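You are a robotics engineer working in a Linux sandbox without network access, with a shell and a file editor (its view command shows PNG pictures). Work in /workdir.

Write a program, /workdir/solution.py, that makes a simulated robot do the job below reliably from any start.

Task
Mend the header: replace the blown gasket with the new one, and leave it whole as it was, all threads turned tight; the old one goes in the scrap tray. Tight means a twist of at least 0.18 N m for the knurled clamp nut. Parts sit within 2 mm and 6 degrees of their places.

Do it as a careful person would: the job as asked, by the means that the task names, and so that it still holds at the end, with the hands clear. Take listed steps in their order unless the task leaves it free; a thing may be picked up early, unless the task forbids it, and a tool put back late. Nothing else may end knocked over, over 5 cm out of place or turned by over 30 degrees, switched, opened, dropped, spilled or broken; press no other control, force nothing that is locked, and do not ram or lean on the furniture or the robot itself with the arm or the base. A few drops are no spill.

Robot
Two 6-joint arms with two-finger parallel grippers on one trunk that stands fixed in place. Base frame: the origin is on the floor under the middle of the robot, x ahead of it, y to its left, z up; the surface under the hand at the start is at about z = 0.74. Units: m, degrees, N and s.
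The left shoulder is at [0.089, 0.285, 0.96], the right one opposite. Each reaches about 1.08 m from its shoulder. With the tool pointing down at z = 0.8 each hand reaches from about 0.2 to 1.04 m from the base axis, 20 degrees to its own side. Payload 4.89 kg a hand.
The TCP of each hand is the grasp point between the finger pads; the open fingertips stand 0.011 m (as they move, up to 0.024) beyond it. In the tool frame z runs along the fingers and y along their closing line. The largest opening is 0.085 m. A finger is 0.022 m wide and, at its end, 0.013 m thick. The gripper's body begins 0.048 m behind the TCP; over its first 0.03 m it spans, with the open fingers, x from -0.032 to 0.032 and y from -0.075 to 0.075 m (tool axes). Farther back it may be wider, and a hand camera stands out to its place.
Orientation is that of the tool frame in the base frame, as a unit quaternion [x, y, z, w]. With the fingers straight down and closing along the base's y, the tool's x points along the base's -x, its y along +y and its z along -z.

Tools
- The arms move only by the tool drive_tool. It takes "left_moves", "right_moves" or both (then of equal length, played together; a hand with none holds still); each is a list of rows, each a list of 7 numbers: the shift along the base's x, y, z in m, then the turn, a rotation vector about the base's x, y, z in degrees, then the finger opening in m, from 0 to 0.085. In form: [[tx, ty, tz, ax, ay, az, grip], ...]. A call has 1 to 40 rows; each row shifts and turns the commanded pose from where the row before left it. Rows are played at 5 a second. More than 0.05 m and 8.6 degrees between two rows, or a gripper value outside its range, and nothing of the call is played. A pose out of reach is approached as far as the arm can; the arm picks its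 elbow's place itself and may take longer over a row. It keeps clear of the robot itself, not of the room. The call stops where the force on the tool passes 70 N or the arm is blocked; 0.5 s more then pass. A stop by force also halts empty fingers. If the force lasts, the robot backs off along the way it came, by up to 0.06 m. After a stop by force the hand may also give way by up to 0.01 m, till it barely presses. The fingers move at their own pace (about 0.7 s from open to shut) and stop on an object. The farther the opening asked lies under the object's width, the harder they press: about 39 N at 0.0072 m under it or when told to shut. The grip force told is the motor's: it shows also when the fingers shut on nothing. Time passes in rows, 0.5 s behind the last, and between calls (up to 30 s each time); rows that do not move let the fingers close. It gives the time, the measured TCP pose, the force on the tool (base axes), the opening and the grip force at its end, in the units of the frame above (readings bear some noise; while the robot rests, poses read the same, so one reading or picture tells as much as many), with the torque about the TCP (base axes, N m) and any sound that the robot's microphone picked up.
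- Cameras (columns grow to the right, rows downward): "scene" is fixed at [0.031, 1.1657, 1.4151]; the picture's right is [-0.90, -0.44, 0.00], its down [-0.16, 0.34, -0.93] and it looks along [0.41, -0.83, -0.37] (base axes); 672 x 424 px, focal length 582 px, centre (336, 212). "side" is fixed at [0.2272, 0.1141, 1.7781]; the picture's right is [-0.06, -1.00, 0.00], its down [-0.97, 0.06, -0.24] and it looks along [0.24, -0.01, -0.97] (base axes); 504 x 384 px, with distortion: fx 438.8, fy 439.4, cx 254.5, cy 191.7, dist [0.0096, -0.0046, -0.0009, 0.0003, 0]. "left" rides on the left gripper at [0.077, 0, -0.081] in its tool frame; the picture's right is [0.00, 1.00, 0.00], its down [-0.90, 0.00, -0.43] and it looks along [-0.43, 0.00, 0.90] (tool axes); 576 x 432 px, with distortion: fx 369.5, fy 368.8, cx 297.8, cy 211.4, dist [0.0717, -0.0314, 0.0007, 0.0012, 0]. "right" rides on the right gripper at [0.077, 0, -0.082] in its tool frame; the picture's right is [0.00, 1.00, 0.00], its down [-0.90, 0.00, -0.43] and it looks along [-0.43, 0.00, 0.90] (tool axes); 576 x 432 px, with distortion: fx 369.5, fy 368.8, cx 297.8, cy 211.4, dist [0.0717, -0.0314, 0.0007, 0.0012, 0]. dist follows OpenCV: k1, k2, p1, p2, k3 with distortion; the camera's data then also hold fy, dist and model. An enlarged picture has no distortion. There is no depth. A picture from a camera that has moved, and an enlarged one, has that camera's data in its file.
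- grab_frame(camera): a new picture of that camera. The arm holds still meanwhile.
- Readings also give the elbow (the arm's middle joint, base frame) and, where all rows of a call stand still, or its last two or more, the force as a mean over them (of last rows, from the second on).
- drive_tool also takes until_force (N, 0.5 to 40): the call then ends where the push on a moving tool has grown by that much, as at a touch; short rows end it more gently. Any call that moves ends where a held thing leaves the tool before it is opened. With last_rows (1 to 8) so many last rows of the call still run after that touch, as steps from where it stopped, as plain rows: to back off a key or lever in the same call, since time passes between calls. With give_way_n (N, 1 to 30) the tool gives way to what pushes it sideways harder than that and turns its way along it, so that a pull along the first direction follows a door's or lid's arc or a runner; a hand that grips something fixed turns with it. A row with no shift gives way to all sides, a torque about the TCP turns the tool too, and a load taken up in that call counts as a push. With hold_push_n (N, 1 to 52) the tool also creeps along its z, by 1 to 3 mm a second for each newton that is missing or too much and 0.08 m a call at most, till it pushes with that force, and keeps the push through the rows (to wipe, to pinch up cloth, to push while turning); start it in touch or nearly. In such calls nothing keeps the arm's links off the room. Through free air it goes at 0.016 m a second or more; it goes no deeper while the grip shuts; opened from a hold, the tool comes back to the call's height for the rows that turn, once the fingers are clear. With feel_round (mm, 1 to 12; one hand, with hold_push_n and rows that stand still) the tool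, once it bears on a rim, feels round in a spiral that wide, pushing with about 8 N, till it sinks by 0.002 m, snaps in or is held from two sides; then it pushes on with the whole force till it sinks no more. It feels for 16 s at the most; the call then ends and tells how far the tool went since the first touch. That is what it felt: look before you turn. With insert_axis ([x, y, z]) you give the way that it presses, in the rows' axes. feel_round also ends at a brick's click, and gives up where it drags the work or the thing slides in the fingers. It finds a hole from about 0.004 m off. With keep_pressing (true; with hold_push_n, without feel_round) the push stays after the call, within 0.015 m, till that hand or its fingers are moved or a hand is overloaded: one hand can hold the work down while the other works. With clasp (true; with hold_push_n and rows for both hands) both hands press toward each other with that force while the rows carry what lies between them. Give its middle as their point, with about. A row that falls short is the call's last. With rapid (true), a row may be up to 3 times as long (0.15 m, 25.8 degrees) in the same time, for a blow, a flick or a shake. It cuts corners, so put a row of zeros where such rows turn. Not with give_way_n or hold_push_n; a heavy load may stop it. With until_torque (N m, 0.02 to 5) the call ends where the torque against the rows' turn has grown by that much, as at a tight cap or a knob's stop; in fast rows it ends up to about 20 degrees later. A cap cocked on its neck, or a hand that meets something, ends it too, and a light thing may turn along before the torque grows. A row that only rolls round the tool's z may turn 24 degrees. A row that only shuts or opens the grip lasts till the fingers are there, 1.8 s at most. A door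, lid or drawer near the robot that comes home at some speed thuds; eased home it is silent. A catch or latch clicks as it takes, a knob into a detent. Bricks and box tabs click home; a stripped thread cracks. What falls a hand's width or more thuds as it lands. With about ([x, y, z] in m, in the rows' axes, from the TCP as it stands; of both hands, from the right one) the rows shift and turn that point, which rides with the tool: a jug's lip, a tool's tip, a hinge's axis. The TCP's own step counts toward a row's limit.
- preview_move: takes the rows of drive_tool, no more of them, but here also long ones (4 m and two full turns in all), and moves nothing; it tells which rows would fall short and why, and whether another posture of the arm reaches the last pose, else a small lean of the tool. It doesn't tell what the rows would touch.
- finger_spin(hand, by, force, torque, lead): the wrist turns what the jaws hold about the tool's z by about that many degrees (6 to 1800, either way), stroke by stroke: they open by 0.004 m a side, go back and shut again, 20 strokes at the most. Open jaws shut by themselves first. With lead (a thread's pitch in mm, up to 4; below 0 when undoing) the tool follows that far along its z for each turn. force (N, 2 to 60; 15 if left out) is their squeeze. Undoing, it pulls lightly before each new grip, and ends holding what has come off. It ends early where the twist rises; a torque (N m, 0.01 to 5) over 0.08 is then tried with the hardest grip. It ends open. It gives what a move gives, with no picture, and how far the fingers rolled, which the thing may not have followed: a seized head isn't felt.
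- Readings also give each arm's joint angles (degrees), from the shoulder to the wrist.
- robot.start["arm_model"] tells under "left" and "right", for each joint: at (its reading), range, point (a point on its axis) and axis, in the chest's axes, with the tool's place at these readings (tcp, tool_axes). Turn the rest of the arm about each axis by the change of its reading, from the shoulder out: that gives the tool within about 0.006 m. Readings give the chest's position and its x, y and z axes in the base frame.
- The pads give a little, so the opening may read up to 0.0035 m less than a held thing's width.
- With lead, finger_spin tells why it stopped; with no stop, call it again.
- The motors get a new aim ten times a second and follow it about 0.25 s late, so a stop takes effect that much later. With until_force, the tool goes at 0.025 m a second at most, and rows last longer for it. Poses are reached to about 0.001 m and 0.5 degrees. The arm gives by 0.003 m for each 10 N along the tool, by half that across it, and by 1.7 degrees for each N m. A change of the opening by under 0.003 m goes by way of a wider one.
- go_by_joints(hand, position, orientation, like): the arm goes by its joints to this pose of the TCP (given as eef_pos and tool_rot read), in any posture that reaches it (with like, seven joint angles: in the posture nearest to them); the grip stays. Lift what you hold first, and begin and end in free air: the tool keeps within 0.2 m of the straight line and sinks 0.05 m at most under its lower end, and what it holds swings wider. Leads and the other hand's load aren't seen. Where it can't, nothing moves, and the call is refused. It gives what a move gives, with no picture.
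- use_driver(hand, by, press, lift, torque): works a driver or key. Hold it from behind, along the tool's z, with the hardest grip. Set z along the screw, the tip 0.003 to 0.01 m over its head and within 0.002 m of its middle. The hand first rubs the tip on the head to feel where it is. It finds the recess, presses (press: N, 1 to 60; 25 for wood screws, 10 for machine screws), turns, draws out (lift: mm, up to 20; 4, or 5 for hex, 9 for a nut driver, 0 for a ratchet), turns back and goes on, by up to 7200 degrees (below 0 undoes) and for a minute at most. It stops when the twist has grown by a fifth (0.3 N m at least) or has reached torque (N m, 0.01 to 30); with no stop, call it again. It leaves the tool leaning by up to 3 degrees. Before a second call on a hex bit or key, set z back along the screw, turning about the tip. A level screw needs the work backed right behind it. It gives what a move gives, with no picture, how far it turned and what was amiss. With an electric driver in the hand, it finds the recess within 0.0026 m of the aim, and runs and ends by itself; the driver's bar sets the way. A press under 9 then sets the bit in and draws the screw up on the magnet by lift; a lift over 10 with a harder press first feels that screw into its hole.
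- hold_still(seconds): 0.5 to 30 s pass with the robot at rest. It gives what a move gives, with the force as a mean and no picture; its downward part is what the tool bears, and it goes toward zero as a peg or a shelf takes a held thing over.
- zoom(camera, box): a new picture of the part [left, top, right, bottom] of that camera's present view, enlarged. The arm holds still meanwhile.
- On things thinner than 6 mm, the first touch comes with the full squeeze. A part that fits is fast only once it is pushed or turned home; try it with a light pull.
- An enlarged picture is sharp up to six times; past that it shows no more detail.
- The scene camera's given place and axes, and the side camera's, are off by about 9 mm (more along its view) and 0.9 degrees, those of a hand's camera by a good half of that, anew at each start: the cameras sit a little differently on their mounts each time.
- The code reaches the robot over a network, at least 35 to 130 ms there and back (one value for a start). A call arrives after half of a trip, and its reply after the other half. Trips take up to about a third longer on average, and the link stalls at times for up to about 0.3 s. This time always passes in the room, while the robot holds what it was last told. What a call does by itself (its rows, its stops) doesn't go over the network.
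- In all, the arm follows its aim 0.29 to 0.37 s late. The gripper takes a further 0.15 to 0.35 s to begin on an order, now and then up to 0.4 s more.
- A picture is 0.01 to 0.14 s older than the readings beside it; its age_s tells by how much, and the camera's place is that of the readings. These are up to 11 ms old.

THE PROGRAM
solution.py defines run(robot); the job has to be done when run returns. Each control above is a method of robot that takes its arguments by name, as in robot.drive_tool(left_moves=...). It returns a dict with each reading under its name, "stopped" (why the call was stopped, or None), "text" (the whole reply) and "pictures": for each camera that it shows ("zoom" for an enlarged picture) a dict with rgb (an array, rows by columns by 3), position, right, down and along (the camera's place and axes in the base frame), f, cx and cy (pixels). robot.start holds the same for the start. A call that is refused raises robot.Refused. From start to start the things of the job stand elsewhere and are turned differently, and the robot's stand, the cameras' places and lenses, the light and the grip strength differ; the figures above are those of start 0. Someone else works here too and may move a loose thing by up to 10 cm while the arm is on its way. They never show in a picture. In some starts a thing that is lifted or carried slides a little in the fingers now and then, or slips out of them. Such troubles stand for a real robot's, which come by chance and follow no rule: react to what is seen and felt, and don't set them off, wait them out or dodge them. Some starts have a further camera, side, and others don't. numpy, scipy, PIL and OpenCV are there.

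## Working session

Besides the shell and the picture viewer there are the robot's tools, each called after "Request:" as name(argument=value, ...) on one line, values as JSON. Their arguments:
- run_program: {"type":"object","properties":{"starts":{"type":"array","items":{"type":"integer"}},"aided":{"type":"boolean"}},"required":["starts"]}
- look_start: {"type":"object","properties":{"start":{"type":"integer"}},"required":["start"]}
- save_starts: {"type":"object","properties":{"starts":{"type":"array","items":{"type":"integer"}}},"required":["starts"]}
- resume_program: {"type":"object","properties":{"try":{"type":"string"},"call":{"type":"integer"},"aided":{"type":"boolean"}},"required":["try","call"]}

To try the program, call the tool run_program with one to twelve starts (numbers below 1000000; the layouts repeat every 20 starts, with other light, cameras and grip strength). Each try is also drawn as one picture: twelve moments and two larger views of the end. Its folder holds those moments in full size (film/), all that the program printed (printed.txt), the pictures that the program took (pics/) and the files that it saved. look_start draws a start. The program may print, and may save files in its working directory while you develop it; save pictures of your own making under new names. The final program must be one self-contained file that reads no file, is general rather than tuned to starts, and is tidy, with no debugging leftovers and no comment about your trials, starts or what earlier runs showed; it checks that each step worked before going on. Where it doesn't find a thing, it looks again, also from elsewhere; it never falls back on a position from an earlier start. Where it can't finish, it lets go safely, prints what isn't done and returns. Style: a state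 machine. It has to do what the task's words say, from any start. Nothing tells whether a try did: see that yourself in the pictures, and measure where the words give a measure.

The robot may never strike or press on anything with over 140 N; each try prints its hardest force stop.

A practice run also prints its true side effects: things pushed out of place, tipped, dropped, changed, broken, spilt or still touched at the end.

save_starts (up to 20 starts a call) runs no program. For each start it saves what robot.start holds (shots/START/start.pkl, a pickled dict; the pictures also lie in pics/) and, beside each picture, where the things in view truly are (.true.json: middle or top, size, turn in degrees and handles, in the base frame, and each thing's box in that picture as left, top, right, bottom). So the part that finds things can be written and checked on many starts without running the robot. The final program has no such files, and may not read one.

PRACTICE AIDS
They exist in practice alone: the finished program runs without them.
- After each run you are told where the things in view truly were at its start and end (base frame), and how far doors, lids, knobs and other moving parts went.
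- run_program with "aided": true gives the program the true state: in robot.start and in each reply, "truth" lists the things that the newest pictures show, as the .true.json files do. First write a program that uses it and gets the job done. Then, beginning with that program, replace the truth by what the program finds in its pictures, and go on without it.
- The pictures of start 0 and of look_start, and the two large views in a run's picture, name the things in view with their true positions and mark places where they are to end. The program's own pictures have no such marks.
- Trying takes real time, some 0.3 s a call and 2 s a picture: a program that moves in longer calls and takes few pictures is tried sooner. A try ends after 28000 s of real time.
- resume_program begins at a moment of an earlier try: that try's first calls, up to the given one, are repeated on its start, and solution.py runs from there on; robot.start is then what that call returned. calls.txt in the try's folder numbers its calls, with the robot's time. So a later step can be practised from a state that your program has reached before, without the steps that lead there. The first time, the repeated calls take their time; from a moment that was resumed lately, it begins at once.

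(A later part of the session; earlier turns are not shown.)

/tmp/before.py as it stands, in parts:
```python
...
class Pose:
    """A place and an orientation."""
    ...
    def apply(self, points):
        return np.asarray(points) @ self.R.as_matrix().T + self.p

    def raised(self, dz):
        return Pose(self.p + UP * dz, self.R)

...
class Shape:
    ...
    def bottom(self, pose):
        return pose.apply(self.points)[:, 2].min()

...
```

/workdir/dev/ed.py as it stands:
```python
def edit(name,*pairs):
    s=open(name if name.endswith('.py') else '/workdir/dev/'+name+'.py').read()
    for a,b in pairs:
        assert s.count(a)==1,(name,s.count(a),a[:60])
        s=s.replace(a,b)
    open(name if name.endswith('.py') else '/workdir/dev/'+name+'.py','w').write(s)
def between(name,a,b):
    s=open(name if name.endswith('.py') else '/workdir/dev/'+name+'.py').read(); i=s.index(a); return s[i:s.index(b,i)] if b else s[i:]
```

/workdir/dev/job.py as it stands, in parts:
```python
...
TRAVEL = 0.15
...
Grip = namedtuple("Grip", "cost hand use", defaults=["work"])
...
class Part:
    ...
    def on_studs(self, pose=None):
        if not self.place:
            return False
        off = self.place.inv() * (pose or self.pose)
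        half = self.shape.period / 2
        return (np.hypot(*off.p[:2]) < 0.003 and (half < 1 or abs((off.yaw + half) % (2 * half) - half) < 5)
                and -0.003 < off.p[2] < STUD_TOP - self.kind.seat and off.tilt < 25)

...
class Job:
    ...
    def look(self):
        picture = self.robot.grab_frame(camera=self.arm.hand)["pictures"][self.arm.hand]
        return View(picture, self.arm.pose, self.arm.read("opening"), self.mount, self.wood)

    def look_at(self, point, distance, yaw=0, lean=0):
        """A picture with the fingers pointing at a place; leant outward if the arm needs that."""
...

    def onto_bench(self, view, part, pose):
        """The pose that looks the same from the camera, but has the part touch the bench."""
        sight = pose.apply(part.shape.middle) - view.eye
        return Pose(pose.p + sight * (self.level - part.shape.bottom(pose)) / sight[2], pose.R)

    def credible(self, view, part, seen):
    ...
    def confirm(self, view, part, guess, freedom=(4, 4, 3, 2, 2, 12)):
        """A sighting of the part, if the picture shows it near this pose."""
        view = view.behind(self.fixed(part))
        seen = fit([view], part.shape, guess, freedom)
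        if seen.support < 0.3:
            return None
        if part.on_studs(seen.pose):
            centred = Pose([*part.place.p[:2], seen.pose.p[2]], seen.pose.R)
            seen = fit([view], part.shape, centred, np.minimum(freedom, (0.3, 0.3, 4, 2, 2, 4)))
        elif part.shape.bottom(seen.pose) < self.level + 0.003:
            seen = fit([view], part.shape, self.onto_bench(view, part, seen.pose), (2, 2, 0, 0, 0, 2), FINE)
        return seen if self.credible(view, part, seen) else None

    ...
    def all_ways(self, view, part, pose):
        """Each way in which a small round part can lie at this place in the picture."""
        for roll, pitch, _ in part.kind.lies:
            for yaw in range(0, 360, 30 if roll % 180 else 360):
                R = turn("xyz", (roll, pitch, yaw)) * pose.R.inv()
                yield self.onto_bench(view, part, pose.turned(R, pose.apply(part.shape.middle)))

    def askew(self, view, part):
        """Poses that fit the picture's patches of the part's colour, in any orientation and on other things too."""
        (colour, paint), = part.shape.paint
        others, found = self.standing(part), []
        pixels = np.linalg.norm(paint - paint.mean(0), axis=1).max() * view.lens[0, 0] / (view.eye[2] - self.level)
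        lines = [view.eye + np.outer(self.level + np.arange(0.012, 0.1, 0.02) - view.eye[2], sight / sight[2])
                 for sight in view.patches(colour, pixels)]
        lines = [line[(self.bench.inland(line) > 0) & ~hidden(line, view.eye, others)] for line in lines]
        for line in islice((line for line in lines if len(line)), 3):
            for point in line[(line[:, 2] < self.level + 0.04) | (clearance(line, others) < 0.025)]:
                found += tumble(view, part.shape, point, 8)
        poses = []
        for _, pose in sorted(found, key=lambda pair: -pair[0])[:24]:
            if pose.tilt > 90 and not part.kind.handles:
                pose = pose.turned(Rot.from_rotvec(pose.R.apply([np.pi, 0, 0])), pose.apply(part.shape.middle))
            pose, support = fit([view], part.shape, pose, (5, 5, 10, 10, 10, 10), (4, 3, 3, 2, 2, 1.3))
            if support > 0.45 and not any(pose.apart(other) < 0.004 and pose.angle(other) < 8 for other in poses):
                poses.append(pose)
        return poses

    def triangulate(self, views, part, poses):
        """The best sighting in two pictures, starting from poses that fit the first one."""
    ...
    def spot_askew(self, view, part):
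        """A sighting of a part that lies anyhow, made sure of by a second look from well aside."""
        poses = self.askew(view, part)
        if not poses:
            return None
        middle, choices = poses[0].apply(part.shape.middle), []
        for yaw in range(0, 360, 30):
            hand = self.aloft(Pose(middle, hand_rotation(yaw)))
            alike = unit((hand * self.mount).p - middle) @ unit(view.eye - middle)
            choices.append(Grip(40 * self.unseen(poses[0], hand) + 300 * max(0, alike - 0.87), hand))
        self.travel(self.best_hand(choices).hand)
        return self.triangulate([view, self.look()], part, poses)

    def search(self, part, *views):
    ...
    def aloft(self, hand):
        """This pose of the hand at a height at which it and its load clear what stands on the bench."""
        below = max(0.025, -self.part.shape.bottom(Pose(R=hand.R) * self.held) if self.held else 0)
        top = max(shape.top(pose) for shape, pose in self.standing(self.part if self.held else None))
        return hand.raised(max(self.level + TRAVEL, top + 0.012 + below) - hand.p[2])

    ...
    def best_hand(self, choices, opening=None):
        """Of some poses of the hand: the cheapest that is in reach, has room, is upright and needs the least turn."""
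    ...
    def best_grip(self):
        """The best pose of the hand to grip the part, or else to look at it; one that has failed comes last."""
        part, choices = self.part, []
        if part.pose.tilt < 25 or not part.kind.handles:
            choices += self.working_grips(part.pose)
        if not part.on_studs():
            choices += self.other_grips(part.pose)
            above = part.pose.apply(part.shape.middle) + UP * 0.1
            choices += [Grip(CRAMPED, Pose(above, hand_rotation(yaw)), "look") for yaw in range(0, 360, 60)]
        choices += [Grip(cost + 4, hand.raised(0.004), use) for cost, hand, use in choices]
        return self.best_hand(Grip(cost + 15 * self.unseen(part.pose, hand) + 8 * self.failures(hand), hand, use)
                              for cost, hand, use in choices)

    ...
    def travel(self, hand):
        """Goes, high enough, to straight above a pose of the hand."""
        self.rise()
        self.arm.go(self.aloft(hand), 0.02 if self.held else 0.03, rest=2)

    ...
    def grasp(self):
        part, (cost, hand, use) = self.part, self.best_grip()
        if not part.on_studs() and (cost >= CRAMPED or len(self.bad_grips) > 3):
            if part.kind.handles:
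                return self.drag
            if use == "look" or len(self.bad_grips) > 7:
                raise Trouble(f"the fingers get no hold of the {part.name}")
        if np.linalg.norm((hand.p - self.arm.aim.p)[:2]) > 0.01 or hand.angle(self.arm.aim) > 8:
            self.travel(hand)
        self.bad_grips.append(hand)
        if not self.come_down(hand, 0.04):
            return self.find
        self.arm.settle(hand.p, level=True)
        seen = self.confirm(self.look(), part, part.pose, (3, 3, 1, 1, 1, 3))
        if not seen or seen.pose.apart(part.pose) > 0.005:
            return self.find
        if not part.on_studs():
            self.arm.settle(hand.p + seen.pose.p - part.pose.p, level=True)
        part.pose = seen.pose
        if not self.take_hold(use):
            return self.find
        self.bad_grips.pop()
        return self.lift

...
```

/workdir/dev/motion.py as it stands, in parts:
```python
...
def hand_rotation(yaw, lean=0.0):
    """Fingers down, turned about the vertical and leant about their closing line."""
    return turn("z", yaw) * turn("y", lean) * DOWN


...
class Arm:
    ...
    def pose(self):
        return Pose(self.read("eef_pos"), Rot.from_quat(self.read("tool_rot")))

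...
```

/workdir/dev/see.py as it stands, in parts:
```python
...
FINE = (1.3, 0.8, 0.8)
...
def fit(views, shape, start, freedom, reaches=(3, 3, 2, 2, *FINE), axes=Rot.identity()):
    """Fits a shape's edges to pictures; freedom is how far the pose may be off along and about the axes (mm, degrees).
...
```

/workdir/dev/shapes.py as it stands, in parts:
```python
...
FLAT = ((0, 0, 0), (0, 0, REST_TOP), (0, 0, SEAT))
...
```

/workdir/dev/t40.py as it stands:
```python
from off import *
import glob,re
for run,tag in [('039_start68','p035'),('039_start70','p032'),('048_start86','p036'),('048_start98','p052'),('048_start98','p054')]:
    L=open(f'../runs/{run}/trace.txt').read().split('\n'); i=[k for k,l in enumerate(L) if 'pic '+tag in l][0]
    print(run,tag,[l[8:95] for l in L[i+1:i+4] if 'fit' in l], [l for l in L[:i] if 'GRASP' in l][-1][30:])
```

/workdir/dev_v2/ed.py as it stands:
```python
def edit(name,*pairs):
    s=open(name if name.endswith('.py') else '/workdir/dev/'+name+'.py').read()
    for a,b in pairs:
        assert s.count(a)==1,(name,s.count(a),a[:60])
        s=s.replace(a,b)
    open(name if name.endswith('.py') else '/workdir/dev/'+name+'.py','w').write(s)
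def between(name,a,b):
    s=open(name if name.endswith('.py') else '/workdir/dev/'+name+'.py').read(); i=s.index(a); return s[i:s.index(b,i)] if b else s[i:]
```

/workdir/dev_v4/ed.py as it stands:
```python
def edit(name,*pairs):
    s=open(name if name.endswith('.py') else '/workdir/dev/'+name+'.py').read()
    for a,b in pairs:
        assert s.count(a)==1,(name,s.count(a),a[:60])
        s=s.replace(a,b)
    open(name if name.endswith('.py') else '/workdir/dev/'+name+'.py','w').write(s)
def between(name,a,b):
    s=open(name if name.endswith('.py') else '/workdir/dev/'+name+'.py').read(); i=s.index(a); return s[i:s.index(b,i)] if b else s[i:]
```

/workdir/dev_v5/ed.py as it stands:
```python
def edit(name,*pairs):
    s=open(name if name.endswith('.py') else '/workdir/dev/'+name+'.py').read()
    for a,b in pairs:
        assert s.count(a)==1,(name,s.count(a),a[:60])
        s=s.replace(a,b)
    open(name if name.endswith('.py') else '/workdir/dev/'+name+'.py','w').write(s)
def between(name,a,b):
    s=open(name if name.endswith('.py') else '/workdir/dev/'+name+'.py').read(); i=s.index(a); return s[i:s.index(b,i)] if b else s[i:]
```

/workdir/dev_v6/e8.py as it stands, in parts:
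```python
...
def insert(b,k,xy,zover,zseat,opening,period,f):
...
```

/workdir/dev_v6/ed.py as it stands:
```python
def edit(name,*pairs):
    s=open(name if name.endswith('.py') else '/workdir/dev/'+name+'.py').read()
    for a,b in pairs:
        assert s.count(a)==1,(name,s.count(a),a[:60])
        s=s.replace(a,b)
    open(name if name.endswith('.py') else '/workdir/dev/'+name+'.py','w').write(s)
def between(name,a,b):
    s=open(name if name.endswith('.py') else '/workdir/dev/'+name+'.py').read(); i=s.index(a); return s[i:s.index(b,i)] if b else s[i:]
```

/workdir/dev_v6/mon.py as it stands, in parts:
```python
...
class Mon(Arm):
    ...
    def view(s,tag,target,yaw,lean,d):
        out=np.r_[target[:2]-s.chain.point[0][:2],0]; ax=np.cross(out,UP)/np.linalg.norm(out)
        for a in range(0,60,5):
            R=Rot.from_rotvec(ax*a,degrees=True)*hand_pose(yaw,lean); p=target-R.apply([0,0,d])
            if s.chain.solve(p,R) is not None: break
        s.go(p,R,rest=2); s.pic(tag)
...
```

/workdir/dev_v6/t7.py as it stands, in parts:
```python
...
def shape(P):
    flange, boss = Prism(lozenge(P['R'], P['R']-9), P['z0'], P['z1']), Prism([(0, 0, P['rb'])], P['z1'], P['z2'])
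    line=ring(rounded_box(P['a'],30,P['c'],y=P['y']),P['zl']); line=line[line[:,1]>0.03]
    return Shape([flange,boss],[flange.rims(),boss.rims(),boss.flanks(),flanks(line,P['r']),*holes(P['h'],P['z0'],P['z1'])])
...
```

```bash
cd /workdir/dev; cat shapes.py; sed -n 150,285p see.py
```

```text
# ---------------------------------------------------------------- the things of the job
# Drawn in mm, with the origin in the middle of the underside and x along the line of the studs.

BENCH_Z = 0.74
STUDS = (-35, 35)
SEAT, STUD_TOP, PITCH = 30 * MM, 90 * MM, 1.25 * MM


def lozenge(middle, end):
    return [(0, 0, middle)] + [(x, 0, end) for x in STUDS]


def holes(radius, *heights, at=STUDS):
    return [ring([(x, 0, radius)], z, 1.0) for x in at for z in heights]


def gasket_shape(colour):
    sheet = Prism(lozenge(22, 13), 0, 2)
    return Shape([sheet], [ring(sheet.circles, 2), *holes(4.4, 2), *holes(7.7, 2, at=[0])],
                 [(colour, ring(lozenge(17, 9), 2, 5))])


def loop(z, beyond=30, aside=0):
    """A line along the casting's copper loop."""
    line = ring(rounded_box(9 + aside, 30 + aside, 9 + aside, y=42.5), z)
    return line[line[:, 1] > beyond * MM]


def copper(z, beyond):
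    """Where the loop shows its colour: either side of the highlight along its middle."""
    return "copper", np.vstack([loop(z, beyond, aside)[::2] for aside in (-2, 2)])


def casting_shape():
    flange, boss = Prism(lozenge(19.8, 10.8), 0.2, 8.7), Prism([(0, 0, 14)], 8.7, 31.7)
    tube = Prism(rounded_box(12, 33, 11, y=43), 17.5, 18.5)
    return Shape([flange, boss, tube],
                 [flange.rims(), boss.rims(), boss.flanks(), flanks(loop(18), 3.3), *holes(4.8, 0.2, 8.7)],
                 [copper(18, 16)], 360)


def yoke_shape():
    bar = Prism(rounded_box(45.9, 12, 3), 25, 33.6)
    legs = [Prism([(x, 0, 9)], 0, 25) for x in STUDS]
    return Shape([bar, *legs], [bar.rims(), *[ring(leg.circles, 0) for leg in legs], *[leg.flanks() for leg in legs],
                                *holes(4.6, 0, 33.6)], [("blue", ring(rounded_box(43, 8, 2), 29.5, 5))])


def nut_shape():
    body, collar = Prism([(0, 0, 12.45)], 5, 16.1), Prism([(0, 0, 8)], 0, 5)
    return Shape([body, collar], [body.rims(1.5), body.flanks(), ring(collar.circles, 0, 1.5), collar.flanks(),
                                  *holes(4.5, 0, 16, at=[0])], [("brass", ring([(0, 0, 9.5)], 11))], 1)


def tray_shape():
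    rim = rounded_box(69, 49, 7)
    walls = ([Prism(rounded_box(66, 1.5, 1, y=y), 0, 21.5) for y in (-47.5, 47.5)]
             + [Prism(rounded_box(1.5, 46, 1, x=x), 0, 21.5) for x in (-67.5, 67.5)])
    return Shape([Prism(rim, 0, 3), *walls], [ring(rim, 21.5, 4)],
                 [("red", ring(rounded_box(a, a - 20, 5), 22, 12)) for a in (64, 45)])


def base_shape():
    """The fixed part of the header: plate, seat, studs and feed pipe."""
    bodies = [Prism(rounded_box(75, 42, 1), -10, 10), Prism(lozenge(20, 11), 10, 29),
              *[Prism([(x, 0, 4)], 29, 90) for x in STUDS], Prism([(-30, 29, 5), (-100, 29, 5)], 0, 26)]
    return Shape(bodies, [bodies[0].rims()])


def header_shape():
    """The header when it is whole."""
    plate, bar = Prism(rounded_box(75, 42, 1), 0, 10), Prism(rounded_box(46, 12, 3), 66, 75)
    nuts = [Prism([(x, 0, 12.4)], 75, 91) for x in STUDS]
    others = [Prism(lozenge(22, 13), 10, 41), Prism([(0, 0, 14)], 41, 66)] + [Prism([(x, 0, 9)], 41, 66) for x in STUDS]
    return Shape([plate, bar, *nuts, *others],
                 [ring(plate.circles, 10, 4), bar.rims(3),
                  *[ring(nut.circles, 91, 1.5) for nut in nuts], *holes(4.5, 91)],
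                 [("blue", ring(rounded_box(18, 8, 2), 75)), copper(50, 30)], 360)


def gripper(opening):
    """The two fingers, their knuckles and the palm, in the tool's frame."""
    side, tip = opening / MM / 2, fingertip(opening) / MM
    bodies = [Prism(rounded_box(a, b, 1, y=way * (side + b + gap)), low, high) for way in (-1, 1)
              for a, b, gap, low, high in ((11, 6.5, 0, -30, tip), (19, 22, 3, -70, tip - 48))]
    bodies.append(Prism(rounded_box(32, 45, 1), -78, -48))
    return Shape(bodies, [body.rims(8) for body in bodies])


def fingertip(opening):
    """How far the fingertips stand beyond the TCP."""
    return np.interp(opening, [0.026, 0.044, 0.056, 0.085], [23.7, 22, 19.6, 11]) * MM


def block(low, high, spacing):
    """Points that fill a box; drawn in mm, given in m."""
    sides = [np.linspace(a, b, int(np.ceil((b - a) / spacing)) + 1) for a, b in zip(low, high)]
    return np.stack(np.meshgrid(*sides), -1).reshape(-1, 3) * MM


def finger_points(opening):
    side, tip = opening / MM / 2, fingertip(opening) / MM
    points = np.vstack([block((-11, side, z), (11, side + 13, z), 8) for z in (tip, tip - 15, tip - 30)])
    return np.vstack([points, points * [1, -1, 1]])


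def hand_points(opening):
    """The knuckles, the gripper's body, the camera and the wrist, in the tool's frame."""
    side = opening / MM / 2 + 33
    return np.vstack([block((-15, -side, -22), (15, side, -22), 15), block((-32, -68, -78), (32, 68, -48), 22),
                      block((55, -22, -105), (100, 22, -66), 20), block((-40, -40, -280), (40, 40, -110), 40)])


HEADER, BASE = header_shape(), base_shape()
REST = Shape([Prism(rounded_box(46, 31, 1), 0, 8), Prism(rounded_box(24, 12, 1), 8, 17)],
             [ring(rounded_box(45, 30, 1), 8)])
REST_TOP, TRAY_FLOOR = 18 * MM, 4 * MM
PAD = 16 * MM  # how far beyond the TCP the pads take a part

# A kind of part: its shape; how high over its underside the TCP holds it; the opening before and in the grip;
# the height of its place on the header; the ways it can lie (roll, pitch, height over the bench);
# and other places to grip it by, when it has fallen (point, and the axis along which the fingers close).
Kind = namedtuple("Kind", "shape hold wide tight seat lies handles")
FLAT = ((0, 0, 0), (0, 0, REST_TOP), (0, 0, SEAT))
NUT = Kind(nut_shape(), 28 * MM, 0.039, 0.008, 75 * MM, ((0, 0, 0), (50, 0, 0), (90, 0, 0), (180, 0, 0)),
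           (((0, 0, 10.5), 0), ((0, 0, 8), 2)))
YOKE = Kind(yoke_shape(), 47.5 * MM, 0.04, 0.001, 41 * MM, ((0, 0, 0), (84, 0, 0), (180, 0, 0)),
            (((35, 0, 5.5), 0), ((-35, 0, 5.5), 0), ((0, 0, 29), 1), ((33, 0, 29), 1), ((0, 0, 29), 2)))
CASTING = Kind(casting_shape(), 47.5 * MM, 0.042, 0.014, 32 * MM, ((0, 0, 0), (104, -14, 0), (104, 14, 0), (180, 0, 0)),
               (((0, 32, 18), 0), ((0, 0, 25), 0), ((26, 0, 4), 1), ((-26, 0, 4), 1)))
OLD_GASKET = Kind(gasket_shape("rust"), 15 * MM, 0.056, 0.036, SEAT, FLAT, ())
NEW_GASKET = Kind(gasket_shape("green"), 16 * MM, 0.056, 0.036, SEAT, FLAT, ())
TRAY = Kind(tray_shape(), None, None, None, None, FLAT[:1], ())
                     if a.distance < 0.7 * b.distance]
            if len(alike) > 8 and np.linalg.norm(views[i].eye - views[j].eye) > 0.01:
                pairs.append((views[i], views[j],
                              rays[i][[m.queryIdx for m in alike]], rays[j][[m.trainIdx for m in alike]]))

    def misses(step):
        for view in views:
            view.set_mount(mount.nudged(step, mount.R))
        out = []
        for one, other, a, b in pairs:
            base = other.eye - one.eye
            line_a, line_b = np.cross(b @ other.axes.T, base) @ one.axes, np.cross(base, a @ one.axes.T) @ other.axes
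            out.append((a * line_a).sum(1) / np.hypot(np.hypot(*line_a.T[:2]), np.hypot(*line_b.T[:2])))
        return np.concatenate(out) * views[0].lens[0, 0]

    step = np.zeros(6)
    for pixels in (8, 3, 1, 0.4):
        step = least_squares(misses, step, loss="cauchy", f_scale=pixels, x_scale=[1, 1, 1, 0.2, 0.2, 0.2]).x
    return mount.nudged(step, mount.R), int((np.abs(misses(step)) < 1).sum())


def fit(views, shape, start, freedom, reaches=(3, 3, 2, 2, *FINE), axes=Rot.identity()):
    """Fits a shape's edges to pictures; freedom is how far the pose may be off along and about the axes (mm, degrees).

    Gives the pose and the share of the edges that the pictures bear out.
    """
    step, freedom = np.zeros(6), np.maximum(freedom, 1e-3)
    for reach in reaches:
        pose = start.nudged(step, axes)
        nearby = [start.nudged(step + 0.01 * way, axes) for way in np.eye(6)]
        rows = []
        for view in views:
            points, normal, found, strength = view.match_edges(shape, pose, reach * MM)
            size = np.linalg.norm(pose.p - view.eye) / view.lens[0, 0] / MM
            miss, *moved = [((found - view.project(at.apply(points))) * normal).sum(1) * size for at in (pose, *nearby)]
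            rows.append(np.c_[miss, (miss - np.array(moved)).T / 0.01, strength, np.full(len(miss), size)])
        rows = np.vstack(rows)
        if len(rows) < 0.15 * len(shape.edges):
            return Sighting(start, 0.0)
        miss, J, strength, size = rows[:, 0], rows[:, 1:7], rows[:, 7], rows[:, 8]
        change = np.zeros(6)
        for _ in range(4):
            weight = strength / (1 + ((miss - J @ change) / (0.35 * reach)) ** 2)
            change = np.linalg.solve((J.T * weight) @ J + np.diag(4 / freedom ** 2),
                                     (J.T * weight) @ miss - 4 * step / freedom ** 2)
        step = step + change
    borne_out = np.abs(miss - J @ change) < np.maximum(0.6, size)
    return Sighting(start.nudged(step, axes), float(np.mean(strength * borne_out)))


def sweep(view, shape, lying, half, count):
    """The likeliest poses of a thing that lies as given, but turned anyhow and up to half (m) away."""
    cell = max(1.5 * MM, half / 150)
    n, pad = int(half / cell), int(shape.size / cell) + 4
    steps = np.arange(-n - pad, n + pad + 1) * cell
    ground = np.stack(np.meshgrid(steps, steps, [0], indexing="ij"), -1)[:, :, 0] + lying.p
    maps = {}

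    def layer(z, kind):
        level = round(z / 0.004)
        key = level, kind if kind in COLOURS else None
        if key not in maps:
            grid = ground + UP * level * 0.004
            maps[key] = view.colour(kind, grid).astype(np.float32) if key[1] else view.edge_maps(grid)
        return maps[key] if key[1] else maps[key][kind]

    paint = [(name, point) for name, points in shape.paint for point in points]
    paint = paint[::1 + len(paint) // 30]
    best, best_yaw = np.zeros((2, 2 * n + 1, 2 * n + 1), np.float32)
    for yaw in np.arange(0, shape.period if lying.tilt % 180 < 1 else 360,
                         np.degrees(min(0.3, 2.5 * cell / shape.size))):
        R = turn("z", yaw) * lying.R
        edges = np.hstack(shape.edges_from(R.inv().apply(view.eye - lying.p)))
        edges = edges[::1 + len(edges) // 130]
        along = R.apply(edges[:, 3:])
        ways = np.round(np.arctan2(along[:, 1], along[:, 0]) * 8 / np.pi).astype(int) % 8
        score = np.ones_like(best)
        for kinds, points, floor in ((ways.tolist(), edges[:, :3], 0),
                                     ([name for name, _ in paint], [p for _, p in paint], 0.3)):
            total = np.zeros_like(best)
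            for kind, (x, y, z) in zip(kinds, R.apply(points)):
                i, j = pad + round(x / cell), pad + round(y / cell)
                total += layer(z, kind)[i:i + 2 * n + 1, j:j + 2 * n + 1]
            score *= floor + total / len(kinds)
        best_yaw[score > best] = yaw
        best = np.maximum(best, score)
    peaks = np.argwhere(best == ndimage.maximum_filter(best, int(0.03 / cell)))
    peaks = peaks[np.argsort(-best[tuple(peaks.T)])[:count]]
    return [Pose(ground[i + pad, j + pad], turn("z", best_yaw[i, j]) * lying.R) for i, j in peaks if best[i, j] > 0.15]


def tumble(view, shape, point, count):
    """The likeliest poses, in any orientation, of a thing whose paint has its middle near this point."""
    (colour, paint), = shape.paint
    cell, n, distance = max(MM, shape.size / 35), 8, np.linalg.norm(view.eye - point)
    facing, pad = Pose(point, Rot.align_vectors(view.eye - point, UP)[0]), int(1.5 * shape.size / cell)
    steps = np.arange(-pad - n, pad + n + 1) * cell
    grid = facing.apply(np.stack(np.meshgrid(steps, steps, [0], indexing="ij"), -1)[:, :, 0])
    maps = np.float32([*view.edge_maps(grid), view.colour(colour, grid)])
    windows = np.lib.stride_tricks.sliding_window_view(maps, (2 * n + 1, 2 * n + 1), axis=(1, 2))
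    spins = np.arange(0, 2 * np.pi, 2.5 * cell / shape.size)[:, None]

    def response(kinds, points):
        xy = ((points[:, 0] + 1j * points[:, 1]) / (1 - points[:, 2] / distance) * np.exp(1j * spins) / cell
              + pad * (1 + 1j))
        i, j = np.clip(np.round([xy.real, xy.imag]), 0, 2 * pad).astype(int)
        return windows[kinds, i, j].mean(1)

    found = []
    for pitch in range(-80, 81, 16) if shape.period > 1 else [0]:
        for roll in np.linspace(0, 360, int(23 * np.cos(np.radians(pitch))), endpoint=False):
            side = Pose(R=turn("xy", (roll, pitch))) * Pose(-(2 * paint.mean(0) + shape.middle) / 3)
            points, along = shape.edges_from(side.inv().apply(UP * distance))
            if len(points) < 0.15 * len(shape.edges):
                continue
            some, along = slice(None, None, 1 + len(points) // 90), side.R.apply(along)
            ways = np.round((np.arctan2(along[some, 1], along[some, 0]) + spins) * 8 / np.pi).astype(int) % 8
            covered = len(np.unique(np.round(side.apply(paint)[:, :2] / 0.004), axis=0))
            score = response(ways, side.apply(points[some])) * response(8, side.apply(paint)) * np.sqrt(covered)
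            k, i, j = np.unravel_index(score.argmax(), score.shape)
            spun = Pose([(i - n) * cell, (j - n) * cell, 0], turn("z", np.degrees(spins[k, 0])))
            found.append((score.max(), facing * spun * side))
    return sorted(found, key=lambda pair: -pair[0])[:count]


def track(view, shape, expected, freedom, axes=Rot.identity()):
    """Fits a shape near where it is expected, starting afresh from all round while that fits better."""
    ways = np.diag(freedom)[np.greater(freedom, 2)]
    seen = fit([view], shape, expected, freedom, axes=axes)
    for _ in range(4):
        other = best_of(fit([view], shape, seen.pose.nudged(size * way, axes), freedom, (3, 2, 1.3, 0.8), axes)
                        for size in (0.6, -0.6, 1.4, -1.4) for way in ways if seen.support < 0.8)
        if not other or other.support < seen.support + 0.02:
            break
        seen = other
    return fit([view], shape, seen.pose, freedom, FINE, axes)
```

```bash
cd /workdir/dev; cat motion.py; cat hook.py; python3 t40.py
```

```text
# ---------------------------------------------------------------- the arm

GIVE = 0.3 * MM  # how far the arm gives for each newton


class Trouble(Exception):
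    """The job cannot be carried on."""


class Stopped(Trouble):
    """A move through free air did not get there."""


class Slipped(Exception):
    """What the hand held has left it."""


def hand_rotation(yaw, lean=0.0):
    """Fingers down, turned about the vertical and leant about their closing line."""
    return turn("z", yaw) * turn("y", lean) * DOWN


def lean_for(way):
    """The lean at which this direction, given in the tool's axes, points up."""
    return np.degrees(np.arctan2(way[0], -way[2]))


def lean_of(hand):
    return lean_for(hand.R.inv().apply(UP))


def upright(hand):
    """The same pose of the hand without its lean."""
    x, y, _ = hand.R.apply([0, 1, 0])
    return Pose(hand.p, hand_rotation(np.degrees(np.arctan2(-x, y))))


class Chain:
    """Kinematics of one arm, to know beforehand what it reaches."""

    def __init__(self, start, hand):
        model = start["arm_model"][hand]
        axes, origin = np.array(start["chest axes"], float), np.array(start["chest position"])
        self.used = [i for i, (low, high) in enumerate(model["range"]) if high > low]
        self.at = np.radians(model["at"])[self.used]
        self.range = np.array(model["range"])[self.used]
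        self.point = origin + np.array(model["point"])[self.used] @ axes
        self.axis = np.array(model["axis"])[self.used] @ axes
        self.tcp = origin + np.array(model["tcp"]) @ axes
        self.frame = (np.array(model["tool_axes"]) @ axes).T

    def forward(self, q):
        """The tool's place and axes, and the joints' places and axes."""
        R, t, points, axes = np.eye(3), np.zeros(3), [], []
        turns = Rot.from_rotvec(self.axis * (q - self.at)[:, None]).as_matrix()
        for point, axis, joint in zip(self.point, self.axis, turns):
            points.append(R @ point + t)
            axes.append(R @ axis)
            t, R = t + R @ (point - joint @ point), R @ joint
        p = R @ self.tcp + t
        return p, R @ self.frame, np.array(points), np.array(axes)

    def solve(self, pose, margin=3.0):
        """Joint angles for a pose, or None if it is not reached with some margin and the wrist high enough."""
        q = self.at.copy()
        for _ in range(30):
            at, frame, points, axes = self.forward(q)
            miss = np.r_[pose.p - at, Rot.from_matrix(pose.R.as_matrix() @ frame.T).as_rotvec()]
            if np.abs(miss).max() < 1e-3:
                q = np.degrees(q)
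                q[-1] = (q[-1] + 180) % 360 - 180
                inside = (q > self.range[:, 0] + margin) & (q < self.range[:, 1] - margin)
                return q if inside.all() and points[:-1, 2].min() > BENCH_Z + 0.135 else None
            J = np.hstack([np.cross(axes, at - points), axes]).T
            step = np.linalg.solve(J.T @ J + 1e-4 * np.eye(len(q)), J.T @ miss)
            q += step * min(1, 0.3 / max(np.abs(step[:-1]).max(), 1e-9))
        return None

    def heading(self, q):
        """The hand's turn about the vertical, not wrapped round."""
        return q[0] * self.axis[0, 2] + q[-1] * self.axis[-1, 2]


class Arm:
    """One arm: keeps track of the commanded pose (aim) and moves to absolute ones."""

    def __init__(self, robot, hand):
        self.robot, self.hand = robot, hand
        self.chain = Chain(robot.start, hand)
        self.reply = robot.start
        self.grip = min(0.085, self.read("opening"))
        self.aim = self.pose
        self.loaded = False

    def read(self, name):
        return self.reply[f"{self.hand}_{name}"]

    @property
    def pose(self):
        return Pose(self.read("eef_pos"), Rot.from_quat(self.read("tool_rot")))

    @property
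    def joints(self):
        return np.array(self.read("joint angles"))[self.chain.used]

    @property
    def holding(self):
        return self.read("grasp_force") > 8 and self.read("opening") > self.grip + 0.003

    def reaches(self, pose):
        return self.chain.solve(pose) is not None

    def drive(self, rows, **options):
        """Plays rows; returns why they were stopped, or None."""
        rows = np.array(rows, float)
        self.grip = rows[-1, 6]
        for first in range(0, len(rows), 40):
            part, start = rows[first:first + 40], self.aim
            self.reply = self.robot.drive_tool(**{f"{self.hand}_moves": part.tolist()}, **options)
            stopped, way, R = self.reply["stopped"], part[:, :3].sum(0), start.R
            for row in part:
                R = Rot.from_rotvec(row[3:6], degrees=True) * R
            self.aim = Pose(start.p + way, R)
            if not stopped and ("short by" in self.reply["text"] or np.linalg.norm(self.aim.p - self.pose.p) > 0.012):
                stopped = "fell short"
            if stopped and "row's line" in stopped and way.any() and np.abs(part[:, 3:6]).sum() < 0.5:
                self.aim = Pose(start.p + way * np.dot(self.pose.p - start.p, way) / np.dot(way, way), start.R)
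            elif stopped:
                self.aim = self.pose
            if self.loaded and not self.holding:
                raise Slipped
            if stopped:
                return stopped
        return None

    def still(self, grip=None):
        return [[0, 0, 0, 0, 0, 0, self.grip if grip is None else grip]]

    def rows_to(self, goal, step, pace=8):
        """Rows of a straight move, the wrist turning the way that stays within its range; none if out of reach."""
        way, yaw, tilt = goal.p - self.aim.p, 0.0, (self.aim.R.inv() * goal.R).as_rotvec()
        if np.linalg.norm(tilt) > 0.1:
            q = self.chain.solve(goal, 0)
            if q is None:
                return []
            yaw = self.chain.heading(q) - self.chain.heading(self.joints)
            tilt = (self.aim.R.inv() * turn("z", -yaw) * goal.R).as_rotvec()
        n = int(np.ceil(max(1, np.linalg.norm(way) / step, (abs(yaw) + np.degrees(np.linalg.norm(tilt))) / pace)))
        turned = [turn("z", yaw * i / n) * self.aim.R * Rot.from_rotvec(tilt * i / n) for i in range(n + 1)]
        return [[*way / n, *(b * a.inv()).as_rotvec(degrees=True), self.grip] for a, b in zip(turned, turned[1:])]

    def gets_to(self, over, z):
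        """Whether the arm can go to a pose, and from there straight down to a height, without meeting the robot."""
        rows = self.rows_to(over, 0.15, 45)
        down = [[0, 0, z - over.p[2], 0, 0, 0, self.grip]]
        return bool(rows) and "short" not in self.robot.preview_move(
            **{f"{self.hand}_moves": np.array(rows + down).tolist()})["text"]

    def move(self, goal, step=0.04, rest=0, **options):
        """A straight move; returns why it was stopped, or None."""
        rows = self.rows_to(goal, step)
        return self.drive(rows + self.still() * rest, **options) if rows else "out of reach"

    def go(self, goal, step=0.04, rest=0):
        """A move through free air."""
        stopped = self.move(goal, step, rest)
        if stopped:
            raise Stopped(f"a move was stopped ({stopped})")
        if rest > 1:
            self.aim = Pose(self.pose.p, self.aim.R)

    def feel(self, z, force, step=0.002):
        """Goes up or down to a height; true if it met something on the way."""
        return bool(self.move(self.aim.raised(z - self.pose.p[2]), step, until_force=force))

    def wipe(self, way, force):
        """Presses on what it touches and moves level, till that runs into something."""
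        self.go(self.aim.raised(-force * GIVE))
        self.move(Pose(self.aim.p + way, self.aim.R), 0.003, until_force=force + 7)

    def settle(self, point, level=False):
        """Takes out what the joints' friction leaves of a move; if level, sideways only."""
        for _ in range(3):
            miss = (point - self.pose.p) * [1, 1, not level]
            if np.linalg.norm(miss) < 0.0006:
                break
            self.drive([[*0.7 * miss, 0, 0, 0, self.grip]])

    def roll(self, degrees, lead=0.0, grip=None, pace=23.5):
        """Rows that turn the hand about the vertical, following a thread of this lead."""
        n = int(np.ceil(max(1, abs(degrees) / pace)))
        return [[0, 0, lead * degrees / 360 / n, 0, 0, degrees / n, self.grip if grip is None else grip]] * n

    def wrist_room(self, sense):
        """Degrees that the wrist can still turn about the vertical in this sense."""
        way = sense * self.chain.axis[-1, 2]
        return abs(self.chain.range[-1][int(way > 0)]) - 8 - way * self.joints[-1]

    def open(self, opening):
        self.loaded = False
        self.drive(self.still(opening))

    def shut(self, opening):
        """Shuts the fingers; true if they hold something."""
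        self.drive(self.still(opening))
        return self.holding

    def tighten(self, torque):
        """Turns the nut between the fingers on; true if its twist rose to the torque."""
        self.reply = self.robot.finger_spin(hand=self.hand, by=200, lead=PITCH / MM, torque=torque)
        self.aim, self.grip = self.pose, min(0.085, self.read("opening"))
        return "torque asked" in (self.reply["stopped"] or "")


# ================= development hooks (not part of the final program)
import json as _json, pickle as _pickle, traceback as _tb
_NAMES={'new gasket':'new gasket','old gasket':'blown gasket','casting':'header casting','yoke':'clamp yoke','first nut':'knurled clamp nut','second nut':'knurled clamp nut','scrap tray':'scrap tray'}
_HALF={'new gasket':(0,0,1),'old gasket':(0,0,1),'casting':(0,29,16.5),'yoke':(0,0,17),'first nut':(0,0,8),'second nut':(0,0,8),'scrap tray':(0,0,4)}
class _Proxy:
    def __init__(s,robot): s._r=robot; s.start=robot.start; s.Refused=robot.Refused; s.log=[]; s.n=0; s.t=0; s.job=None; s.truth={}; s.state=''; s.trace=open('trace.txt','w'); s.calls=0; s.states={}
    def say(s,*a): print('%.0f'%s.t,'#%d'%s.calls,*a,file=s.trace,flush=True)
    def __getattr__(s,name):
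        f=getattr(s._r,name)
        def g(**k):
            r=f(**k); s.t=r.get('t',s.t); j=s.job; s.calls+=1
            for nm in set(_NAMES.values()):
                c=[t for t in r.get('truth') or [] if t['name']==nm]
                if c: s.truth[nm]=c
            if name=='grab_frame':
                s.n+=1; p=dict(r['pictures'][k['camera']]); h=j.arm.pose
                p.update(tcp=h.p,quat=h.R.as_quat(),truth=r.get('truth'),opening=j.arm.read('opening'),mount=[*j.mount.p,*j.mount.R.as_quat()],wood=j.wood)
                p['rgb']=cv2.imencode('.png',p['rgb'])[1]
                tag='p%03d_%s_%s'%(s.n,s.state.replace('_',''),j.part.name.replace(' ','') if j.part else ''); _pickle.dump(p,open(tag+'.pkl','wb')); s.say('  pic',tag)
            elif name=='preview_move':
                s.prev=s.__dict__.get('prev',0)+1
                if 'short' in r['text']: s.say('    preview',r['text'][22:110])
            elif 'left_eef_pos' in r:
                s.log.append(dict(t=s.t,n=s.calls,call=name,state=s.state,pos=r['left_eef_pos'],quat=r['left_tool_rot'],F=r['left_wrist_force'],T=r['left_ft_torque'],op=r['left_opening'],gf=r['left_grasp_force'],stopped=r['stopped'],sound=r.get('sound'),truth=[(t['name'],t.get('centre') or t.get('top'),t['yaw'],t.get('tilt')) for t in r.get('truth') or [] if t['name'] in _NAMES.values()]))
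                if r['stopped']: s.say('  stop',r['left_eef_pos'],r['left_wrist_force'],r['left_ft_torque'],r['stopped'].split('): ')[-1][:60])
                if r.get('sound'): s.say('  SOUND',r['sound']); print('SOUND',s.t,r['sound'])
            return r
        return g
    def err(s,part):
        if not part or not part.pose: return ''
        out='at %s yaw %.1f tilt %.1f'%(np.round(part.pose.p*1e3,1),part.pose.yaw,part.pose.tilt)
        mid=part.pose.apply(np.array(_HALF[part.name])*MM); T=[(np.array(t.get('centre') or t['top']),t) for t in s.truth.get(_NAMES[part.name],[])]
        if T:
            c,raw=min(T,key=lambda t:np.linalg.norm(t[0]-mid)); per=part.shape.period
            out+=' err %s %.1f tilt %s'%(np.round((mid-c)*1e3,1),(part.pose.yaw-raw['yaw']+per/2)%per-per/2,raw.get('tilt'))
        return out
def _pp(p): return None if p is None else [float(x) for x in (*p.p,*p.R.as_quat())]
def _up(a): return None if a is None else Pose(a[:3],Rot.from_quat(a[3:]))
def _dump(j):
    return dict(header=_pp(j.header),mount=_pp(j.mount),wood=[float(w) for w in j.wood],rest=_pp(j.rest),parts=[(p.name,_pp(p.place),_pp(p.pose),_pp(p.spot)) for p in j.parts],steps=[(p.name,g) for p,g in j.steps])
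def _bench(j): return {k:np.asarray(v).astype(np.float16 if k in('from_rim','beyond') else float).tolist() for k,v in j.bench.__dict__.items() if k in('centre','corner','from_rim','beyond')}
def _restore(j,d):
    j.header,j.mount,j.wood,j.rest=_up(d['header']),_up(d['mount']),np.array(d['wood']),_up(d['rest'])
    j.parts=[Part(n,k,_up(a),_up(b)) for (n,a,b,c),k in zip(d['parts'],(NUT,NUT,YOKE,CASTING,OLD_GASKET,NEW_GASKET,TRAY))]
    for p,q in zip(j.parts,d['parts']): p.spot=_up(q[3])
    j.old,j.tray=j.parts[4],j.parts[6]; by={p.name:p for p in j.parts}; j.steps=[(by[n],g) for n,g in d['steps']]
    b=j.bench=Bench.__new__(Bench); b.__dict__.update({k:np.array(v) for k,v in d['bench'].items()}); b.blocked=[]
    st=np.arange(2*b.HALF+1)*b.CELL; b.grid=np.stack(np.meshgrid(st,st,[0],indexing='ij'),-1)[:,:,0]+b.corner
    j.part,j.goal=j.steps[0]
def run(robot):
    np.set_printoptions(suppress=True)
    R=_Proxy(robot); seq=[]
    if RESUME:
        import base64,zlib
        saved=_json.loads(zlib.decompress(base64.b64decode(RESUME[min(RESUME,key=lambda t:abs(t-robot.start['t']))])))
        R.start={**robot.start,'arm_model':saved['arm_model'],'pictures':{'left':dict(position=[0,0,0],right=[1,0,0],down=[0,1,0],along=[0,0,1],rgb=np.zeros(1))}}
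        if 'left_eef_pos' not in R.start: R.start.update({k:v for k,v in robot.hold_still(seconds=0.5).items() if k!='pictures'})
    job=R.job=Job(R)
    if RESUME:
        _restore(job,saved)
        def resumed():
            job.arm.drive(job.arm.still()); job.search(job.part,job.look()); return EXPERIMENT(job,R) if EXPERIMENT else job.find
        job.find_header=resumed
    rng=np.random.default_rng(int(abs(sum(R.start['left_eef_pos']))*1e4)+int(R.start['pictures']['left']['rgb'].sum()%1000)); asked=[]
    A=job.arm; drive0=A.drive; plan={'at':None,'n':0}
    def arm_drop():
        nm=job.part.name; plan['at']=None
        if plan['n']<DROP.get('max',0) and list(asked).count(nm)<2 and rng.random()<DROP.get((nm,job.goal),DROP.get(nm,DROP.get('any',0))): plan['at']=rng.uniform(*DROP.get('way',(0.04,0.3)))
    def drive(rows,**o):
        rows=np.array(rows,float)
        if A.loaded and plan['at'] is not None:
            way=np.cumsum(np.linalg.norm(rows[:,:3],axis=1)); k=np.searchsorted(way,plan['at']); plan['at']-=way[-1]
            if k<len(rows):
                k=max(0,k-2); rows=rows[:k+4].copy(); rows[k:,6]=min(0.085,A.read('opening')+0.008); A.loaded=False; plan['at']=None; plan['n']+=1; asked.append(job.part.name)
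                drive0(rows,**o); drive0(A.still()*2); R.say('  DROP',job.part.name,np.round(A.pose.p,3)); seq.append('drop'); raise Slipped
        return drive0(rows,**o)
    A.drive=drive
    def wrap(name):
        f=getattr(job,name)
        def g(*a,**k):
            R.state=name; R.say(name.upper(),job.part.name if job.part else '',job.goal,R.err(job.part)); seq.append(name)
            if name=='lift': arm_drop()
            if name=='find': R.states[R.calls]=_dump(job)
            return f(*a,**k)
        setattr(job,name,g)
    for name in STATES: wrap(name)
    def note(name):
        f=getattr(job,name)
        def g(*a,**k):
            r=f(*a,**k)
            if name=='see_hold': R.say('  hold',r,np.round(job.held.p*1e3,1),R.err(job.part))
            elif name=='thread_on': R.say('  thread_on',r)
            else: R.say('  '+name,getattr(a[0] if a else None,'name',''),R.err(a[0]) if a else '')
            seq.append(name); return r
        setattr(job,name,g)
    for name in ('see_hold','search','shed_gasket','thread_on'): note(name)
    bg=job.best_grip
    def best_grip():
        g=bg(); R.say('  grip %s cost %.0f yaw %.0f lean %.0f'%(g.use,g.cost,upright(g.hand).yaw-180,lean_of(g.hand)),np.round(g.hand.p*1e3)); return g
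    job.best_grip=best_grip
    sa=job.spot_askew
    def spot_askew(v,p):
        r=sa(v,p); R.say('  askew',r and round(r.support,2)); return r
    job.spot_askew=spot_askew
    _fit=fit
    def spy(views,shape,start,freedom,*a,**k):
        r=_fit(views,shape,start,freedom,*a,**k)
        if (not a or a[0] is FINE) and r[1]>0.45 and len(views)==1: R.say('    fit %.2f paint %.2f'%(r[1],views[0].painted(shape,r[0])),np.round(r[0].p*1e3,1),'tilt %.0f'%r[0].tilt)
        return r
    globals()['fit']=spy
    try: job.run()
    except Exception: print(_tb.format_exc()[-900:])
    finally:
        if job.bench: _json.dump(dict(states=R.states,bench=_bench(job)),open('states.json','w'))
        _json.dump(R.log,open('log.json','w')); print('t %.0f previews %d'%(R.t,R.__dict__.get('prev',0)),{k:seq.count(k) for k in ('find','drop','recover','set_right','drag','back_off')})
STATES=('find_header','measure_header','survey_bench','find','grasp','lift','lay_down','scrap','set_right','drag','put_on','unscrew','screw_down','recover','back_off','finish')
DROP={}
RESUME={}; EXPERIMENT=None
039_start68 p035 ['     fit 0.89 paint 0.95 [525.8  75.  769.4] tilt 0'] tray at [526.8  74.8 769.4] yaw -89.7 tilt 0.2
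039_start70 p032 ['     fit 0.85 paint 0.96 [528.  175.3 770.5] tilt 0'] tray at [527.1 175.  770.8] yaw -90.9 tilt 0.1
048_start86 p036 ['     fit 0.83 paint 0.95 [576.3 174.5 770. ] tilt 0'] tray at [576.8 175.1 769.8] yaw -89.6 tilt 0.2 err [ 0.8  1.1 -0.2] 0.4 tilt 0
048_start98 p052 ['     fit 0.67 paint 0.96 [426.  175.7 771.9] tilt 1', '     fit 0.47 paint 0.99 [427.1 175.4 772.2] tilt 1'] tray at [427.  175.3 772.6] yaw -89.2 tilt 1.0 err [1.  0.3 2.6] 0.8 tilt 0
048_start98 p054 ['     fit 0.86 paint 0.95 [428.  175.8 769.4] tilt 0'] tray at [427.3 175.4 769.5] yaw -90.0 tilt 0.3 err [-0.7  0.4 -0.5] -0.0 tilt 0
```

```bash
cd /workdir/dev; cp -r /workdir/dev /workdir/dev_v7 2>/dev/null; cat > /tmp/e1.py <<'EOF'
import sys; sys.path.insert(0,'/workdir/dev')
from ed import *
edit('job',
('''    def onto_bench(self, view, part, pose):
        """The pose that looks the same from the camera, but has the part touch the bench."""
        sight = pose.apply(part.shape.middle) - view.eye
        return Pose(pose.p + sight * (self.level - part.shape.bottom(pose)) / sight[2], pose.R)
''','''    def resting(self, view, part, pose, height=0.0):
        """The pose that looks the same from the camera, but has the part rest on the bench, or this far over it."""
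        sight = pose.apply(part.shape.middle) - view.eye
        return Pose(pose.p + sight * (self.level + height - part.shape.bottom(pose)) / sight[2], pose.R)
'''),
('''        if part.on_studs(seen.pose):
            centred = Pose([*part.place.p[:2], seen.pose.p[2]], seen.pose.R)
            seen = fit([view], part.shape, centred, np.minimum(freedom, (0.3, 0.3, 4, 2, 2, 4)))
        elif part.shape.bottom(seen.pose) < self.level + 0.003:
            seen = fit([view], part.shape, self.onto_bench(view, part, seen.pose), (2, 2, 0, 0, 0, 2), FINE)
''','''        height = max(0, part.shape.bottom(seen.pose) - self.level)
        floor = min((lie[2] for lie in part.kind.lies), key=lambda floor: abs(floor - height))
        if part.on_studs(seen.pose) and not part.kind.flat:
            centred = Pose([*part.place.p[:2], seen.pose.p[2]], seen.pose.R)
            seen = fit([view], part.shape, centred, np.minimum(freedom, (0.3, 0.3, 4, 2, 2, 4)))
        elif abs(height - floor) < 0.003:
            seen = fit([view], part.shape, self.resting(view, part, seen.pose, floor), (2, 2, 0, 0, 0, 2), FINE)
'''),
('yield self.onto_bench(view, part, pose.turned','yield self.resting(view, part, pose.turned'),
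('if pose.tilt > 90 and not part.kind.handles:','if pose.tilt > 90 and part.kind.flat:'),
('if part.pose.tilt < 25 or not part.kind.handles:','if part.pose.tilt < 25 or part.kind.flat:'),
('''        choices += [Grip(cost + 4, hand.raised(0.004), use) for cost, hand, use in choices]
''','''        if not part.kind.flat:
            choices += [Grip(cost + 4, hand.raised(0.004), use) for cost, hand, use in choices]
'''),
('''            if part.kind.handles:
                return self.drag''','''            if not part.kind.flat:
                return self.drag'''),
('''        self.travel(self.best_hand(choices).hand)
        return self.triangulate([view, self.look()], part, poses)
''','''        try:
            aside = self.best_hand(choices).hand
        except Trouble:
            return self.triangulate([view, self.look_at(middle, TRAVEL)], part, poses)
        self.travel(aside)
        return self.triangulate([view, self.look()], part, poses)
'''))
edit('shapes',
('''# A kind of part: its shape; how high over its underside the TCP holds it; the opening before and in the grip;
# the height of its place on the header; the ways it can lie (roll, pitch, height over the bench);
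# and other places to grip it by, when it has fallen (point, and the axis along which the fingers close).
Kind = namedtuple("Kind", "shape hold wide tight seat lies handles")
FLAT''','''
class Kind(namedtuple("Kind", "shape hold wide tight seat lies handles")):
    """A kind of part.

    Its shape; how high over its underside the TCP holds it; the opening before and in the grip; the height of its
    place on the header; the ways it can lie (roll, pitch, height over the bench); and other places to grip it by,
    when it has fallen (point, and the axis along which the fingers close).
    """

    @property
    def flat(self):
        """Whether it can be gripped by its edge alone."""
        return not self.handles


FLAT'''))
EOF
python3 /tmp/e1.py; grep -n "onto_bench" *.py | head; ls ../runs | sed 's/_start.*//' | uniq -c | tail -20; grep -n "askew\|SPOT\|Stopped\|grip \|preview" ../runs/048_start92/trace.txt | tail -12
```

```text
      1 032
      1 033
      1 034
      1 035
      1 036
      1 037
      1 038
     12 039
     12 040
      1 041
      1 042
      1 043
     12 044
      1 045
      1 046
      1 047
     12 048
      1 049
      1 050
      1 051
174:382 #198   grip work cost 16 yaw -270 lean 0 [877. 125. 784.]
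180:385 #201   grip work cost 17 yaw -269 lean 0 [877. 125. 784.]
200:418 #227   grip work cost 21 yaw -289 lean 0 [737.  13. 764.]
205:420 #231   grip work cost 11 yaw -253 lean 20 [897. -64. 778.]
210:424 #234   grip work cost 10 yaw -254 lean 20 [899. -65. 777.]
234:462 #264   grip work cost 15 yaw -270 lean 0 [877. 125. 789.]
240:465 #268   grip work cost 1 yaw -226 lean 0 [758. 145. 787.]
246:468 #272   grip work cost 0 yaw -223 lean 0 [728. 147. 787.]
252:487 #276   grip work cost 0 yaw -223 lean 0 [728. 146. 787.]
276:518 #299   grip work cost 5 yaw -270 lean 0 [877. 125. 819.]
282:520 #303   grip work cost 0 yaw -270 lean 0 [808. -95. 787.]
288:525 #307   grip work cost 0 yaw -270 lean 0 [808. -95. 787.]
```

```bash
cd /workdir/dev; cat > /tmp/e2.py <<'EOF'
import sys; sys.path.insert(0,'/workdir/dev')
from ed import *
edit('job',
('''        for yaw in range(0, 360, 30):
            hand = self.aloft(Pose(middle, hand_rotation(yaw)))
''','''        for yaw, lean in product(range(0, 360, 30), (0, 20, -20)):
            R = hand_rotation(yaw, lean)
            hand = self.aloft(Pose(middle - R.apply([0, 0, 0.13]), R))
'''),
('''            return self.triangulate([view, self.look_at(middle, TRAVEL)], part, poses)
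''','''            return None
'''))
EOF
python3 /tmp/e2.py; tail -22 ../runs/048_start92/trace.txt | cut -c1-150; cat ../runs/048_start92/printed.txt | tail -5
```

```text
520 #301 FIND yoke the header at [808.2 -94.6 739.6] yaw -90.0 tilt 0.3 err [ 0.1 -0.7 -0.4] 0.0 tilt 0
520 #303   grip work cost 0 yaw -270 lean 0 [808. -95. 787.]
525 #305   pic p055_find_yoke
525 #305     fit 0.92 paint 1.00 [808.3 -94.8 740. ] tilt 0
525 #305     fit 0.92 paint 1.00 [808.3 -94.6 739.6] tilt 0
525 #305   search yoke at [808.3 -94.6 739.6] yaw -89.9 tilt 0.3 err [ 0.2 -0.7 -0.4] 0.1 tilt 0
525 #305 GRASP yoke the header at [808.3 -94.6 739.6] yaw -89.9 tilt 0.3 err [ 0.2 -0.7 -0.4] 0.1 tilt 0
525 #307   grip work cost 0 yaw -270 lean 0 [808. -95. 787.]
534 #313   pic p056_grasp_yoke
534 #313     fit 0.94 paint 0.98 [807.9 -94.7 739.8] tilt 0
534 #313     fit 0.94 paint 0.98 [807.9 -94.6 739.7] tilt 0
536 #314 LIFT yoke the header at [807.9 -94.6 739.7] yaw -89.9 tilt 0.4 err [-0.1 -0.7 -0.3] 0.1 tilt 0
542 #317   pic p057_lift_yoke
542 #317     fit 0.94 paint 1.00 [808.1 -93.6 843.9] tilt 1
542 #317     fit 0.94 paint 1.00 [808.1 -93.6 843.9] tilt 1
542 #317   hold True [-0.4  0.1 45.6] at [808.1 -93.6 843.9] yaw -89.9 tilt 0.6 err [-0.1 -0.7 -0.1] 0.1 tilt 0
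542 #317 PUT_ON yoke the header at [808.1 -93.6 843.9] yaw -89.9 tilt 0.6 err [-0.1 -0.7 -0.1] 0.1 tilt 0
545 #320   DROP yoke [0.852 0.053 0.887]
545 #320 RECOVER yoke the header at [808.1 -93.6 843.9] yaw -89.9 tilt 0.6 err [-49.1 -84.7 101.9] -6.9 tilt 44
549 #324   pic p058_recover_yoke
549 #324     fit 0.50 paint 1.00 [865.9  -1.6 773.4] tilt 180
549 #324     fit 0.51 paint 1.00 [865.9  -1.2 773.2] tilt 180
The yoke has left the fingers; looking for it.
Stopped: the hand cannot reach where it must for the yoke. Not done: yoke to the header, first nut to the header, second nut to the header.
t 560 previews 71 {'find': 16, 'drop': 1, 'recover': 1, 'set_right': 0, 'drag': 0, 'back_off': 0}
```

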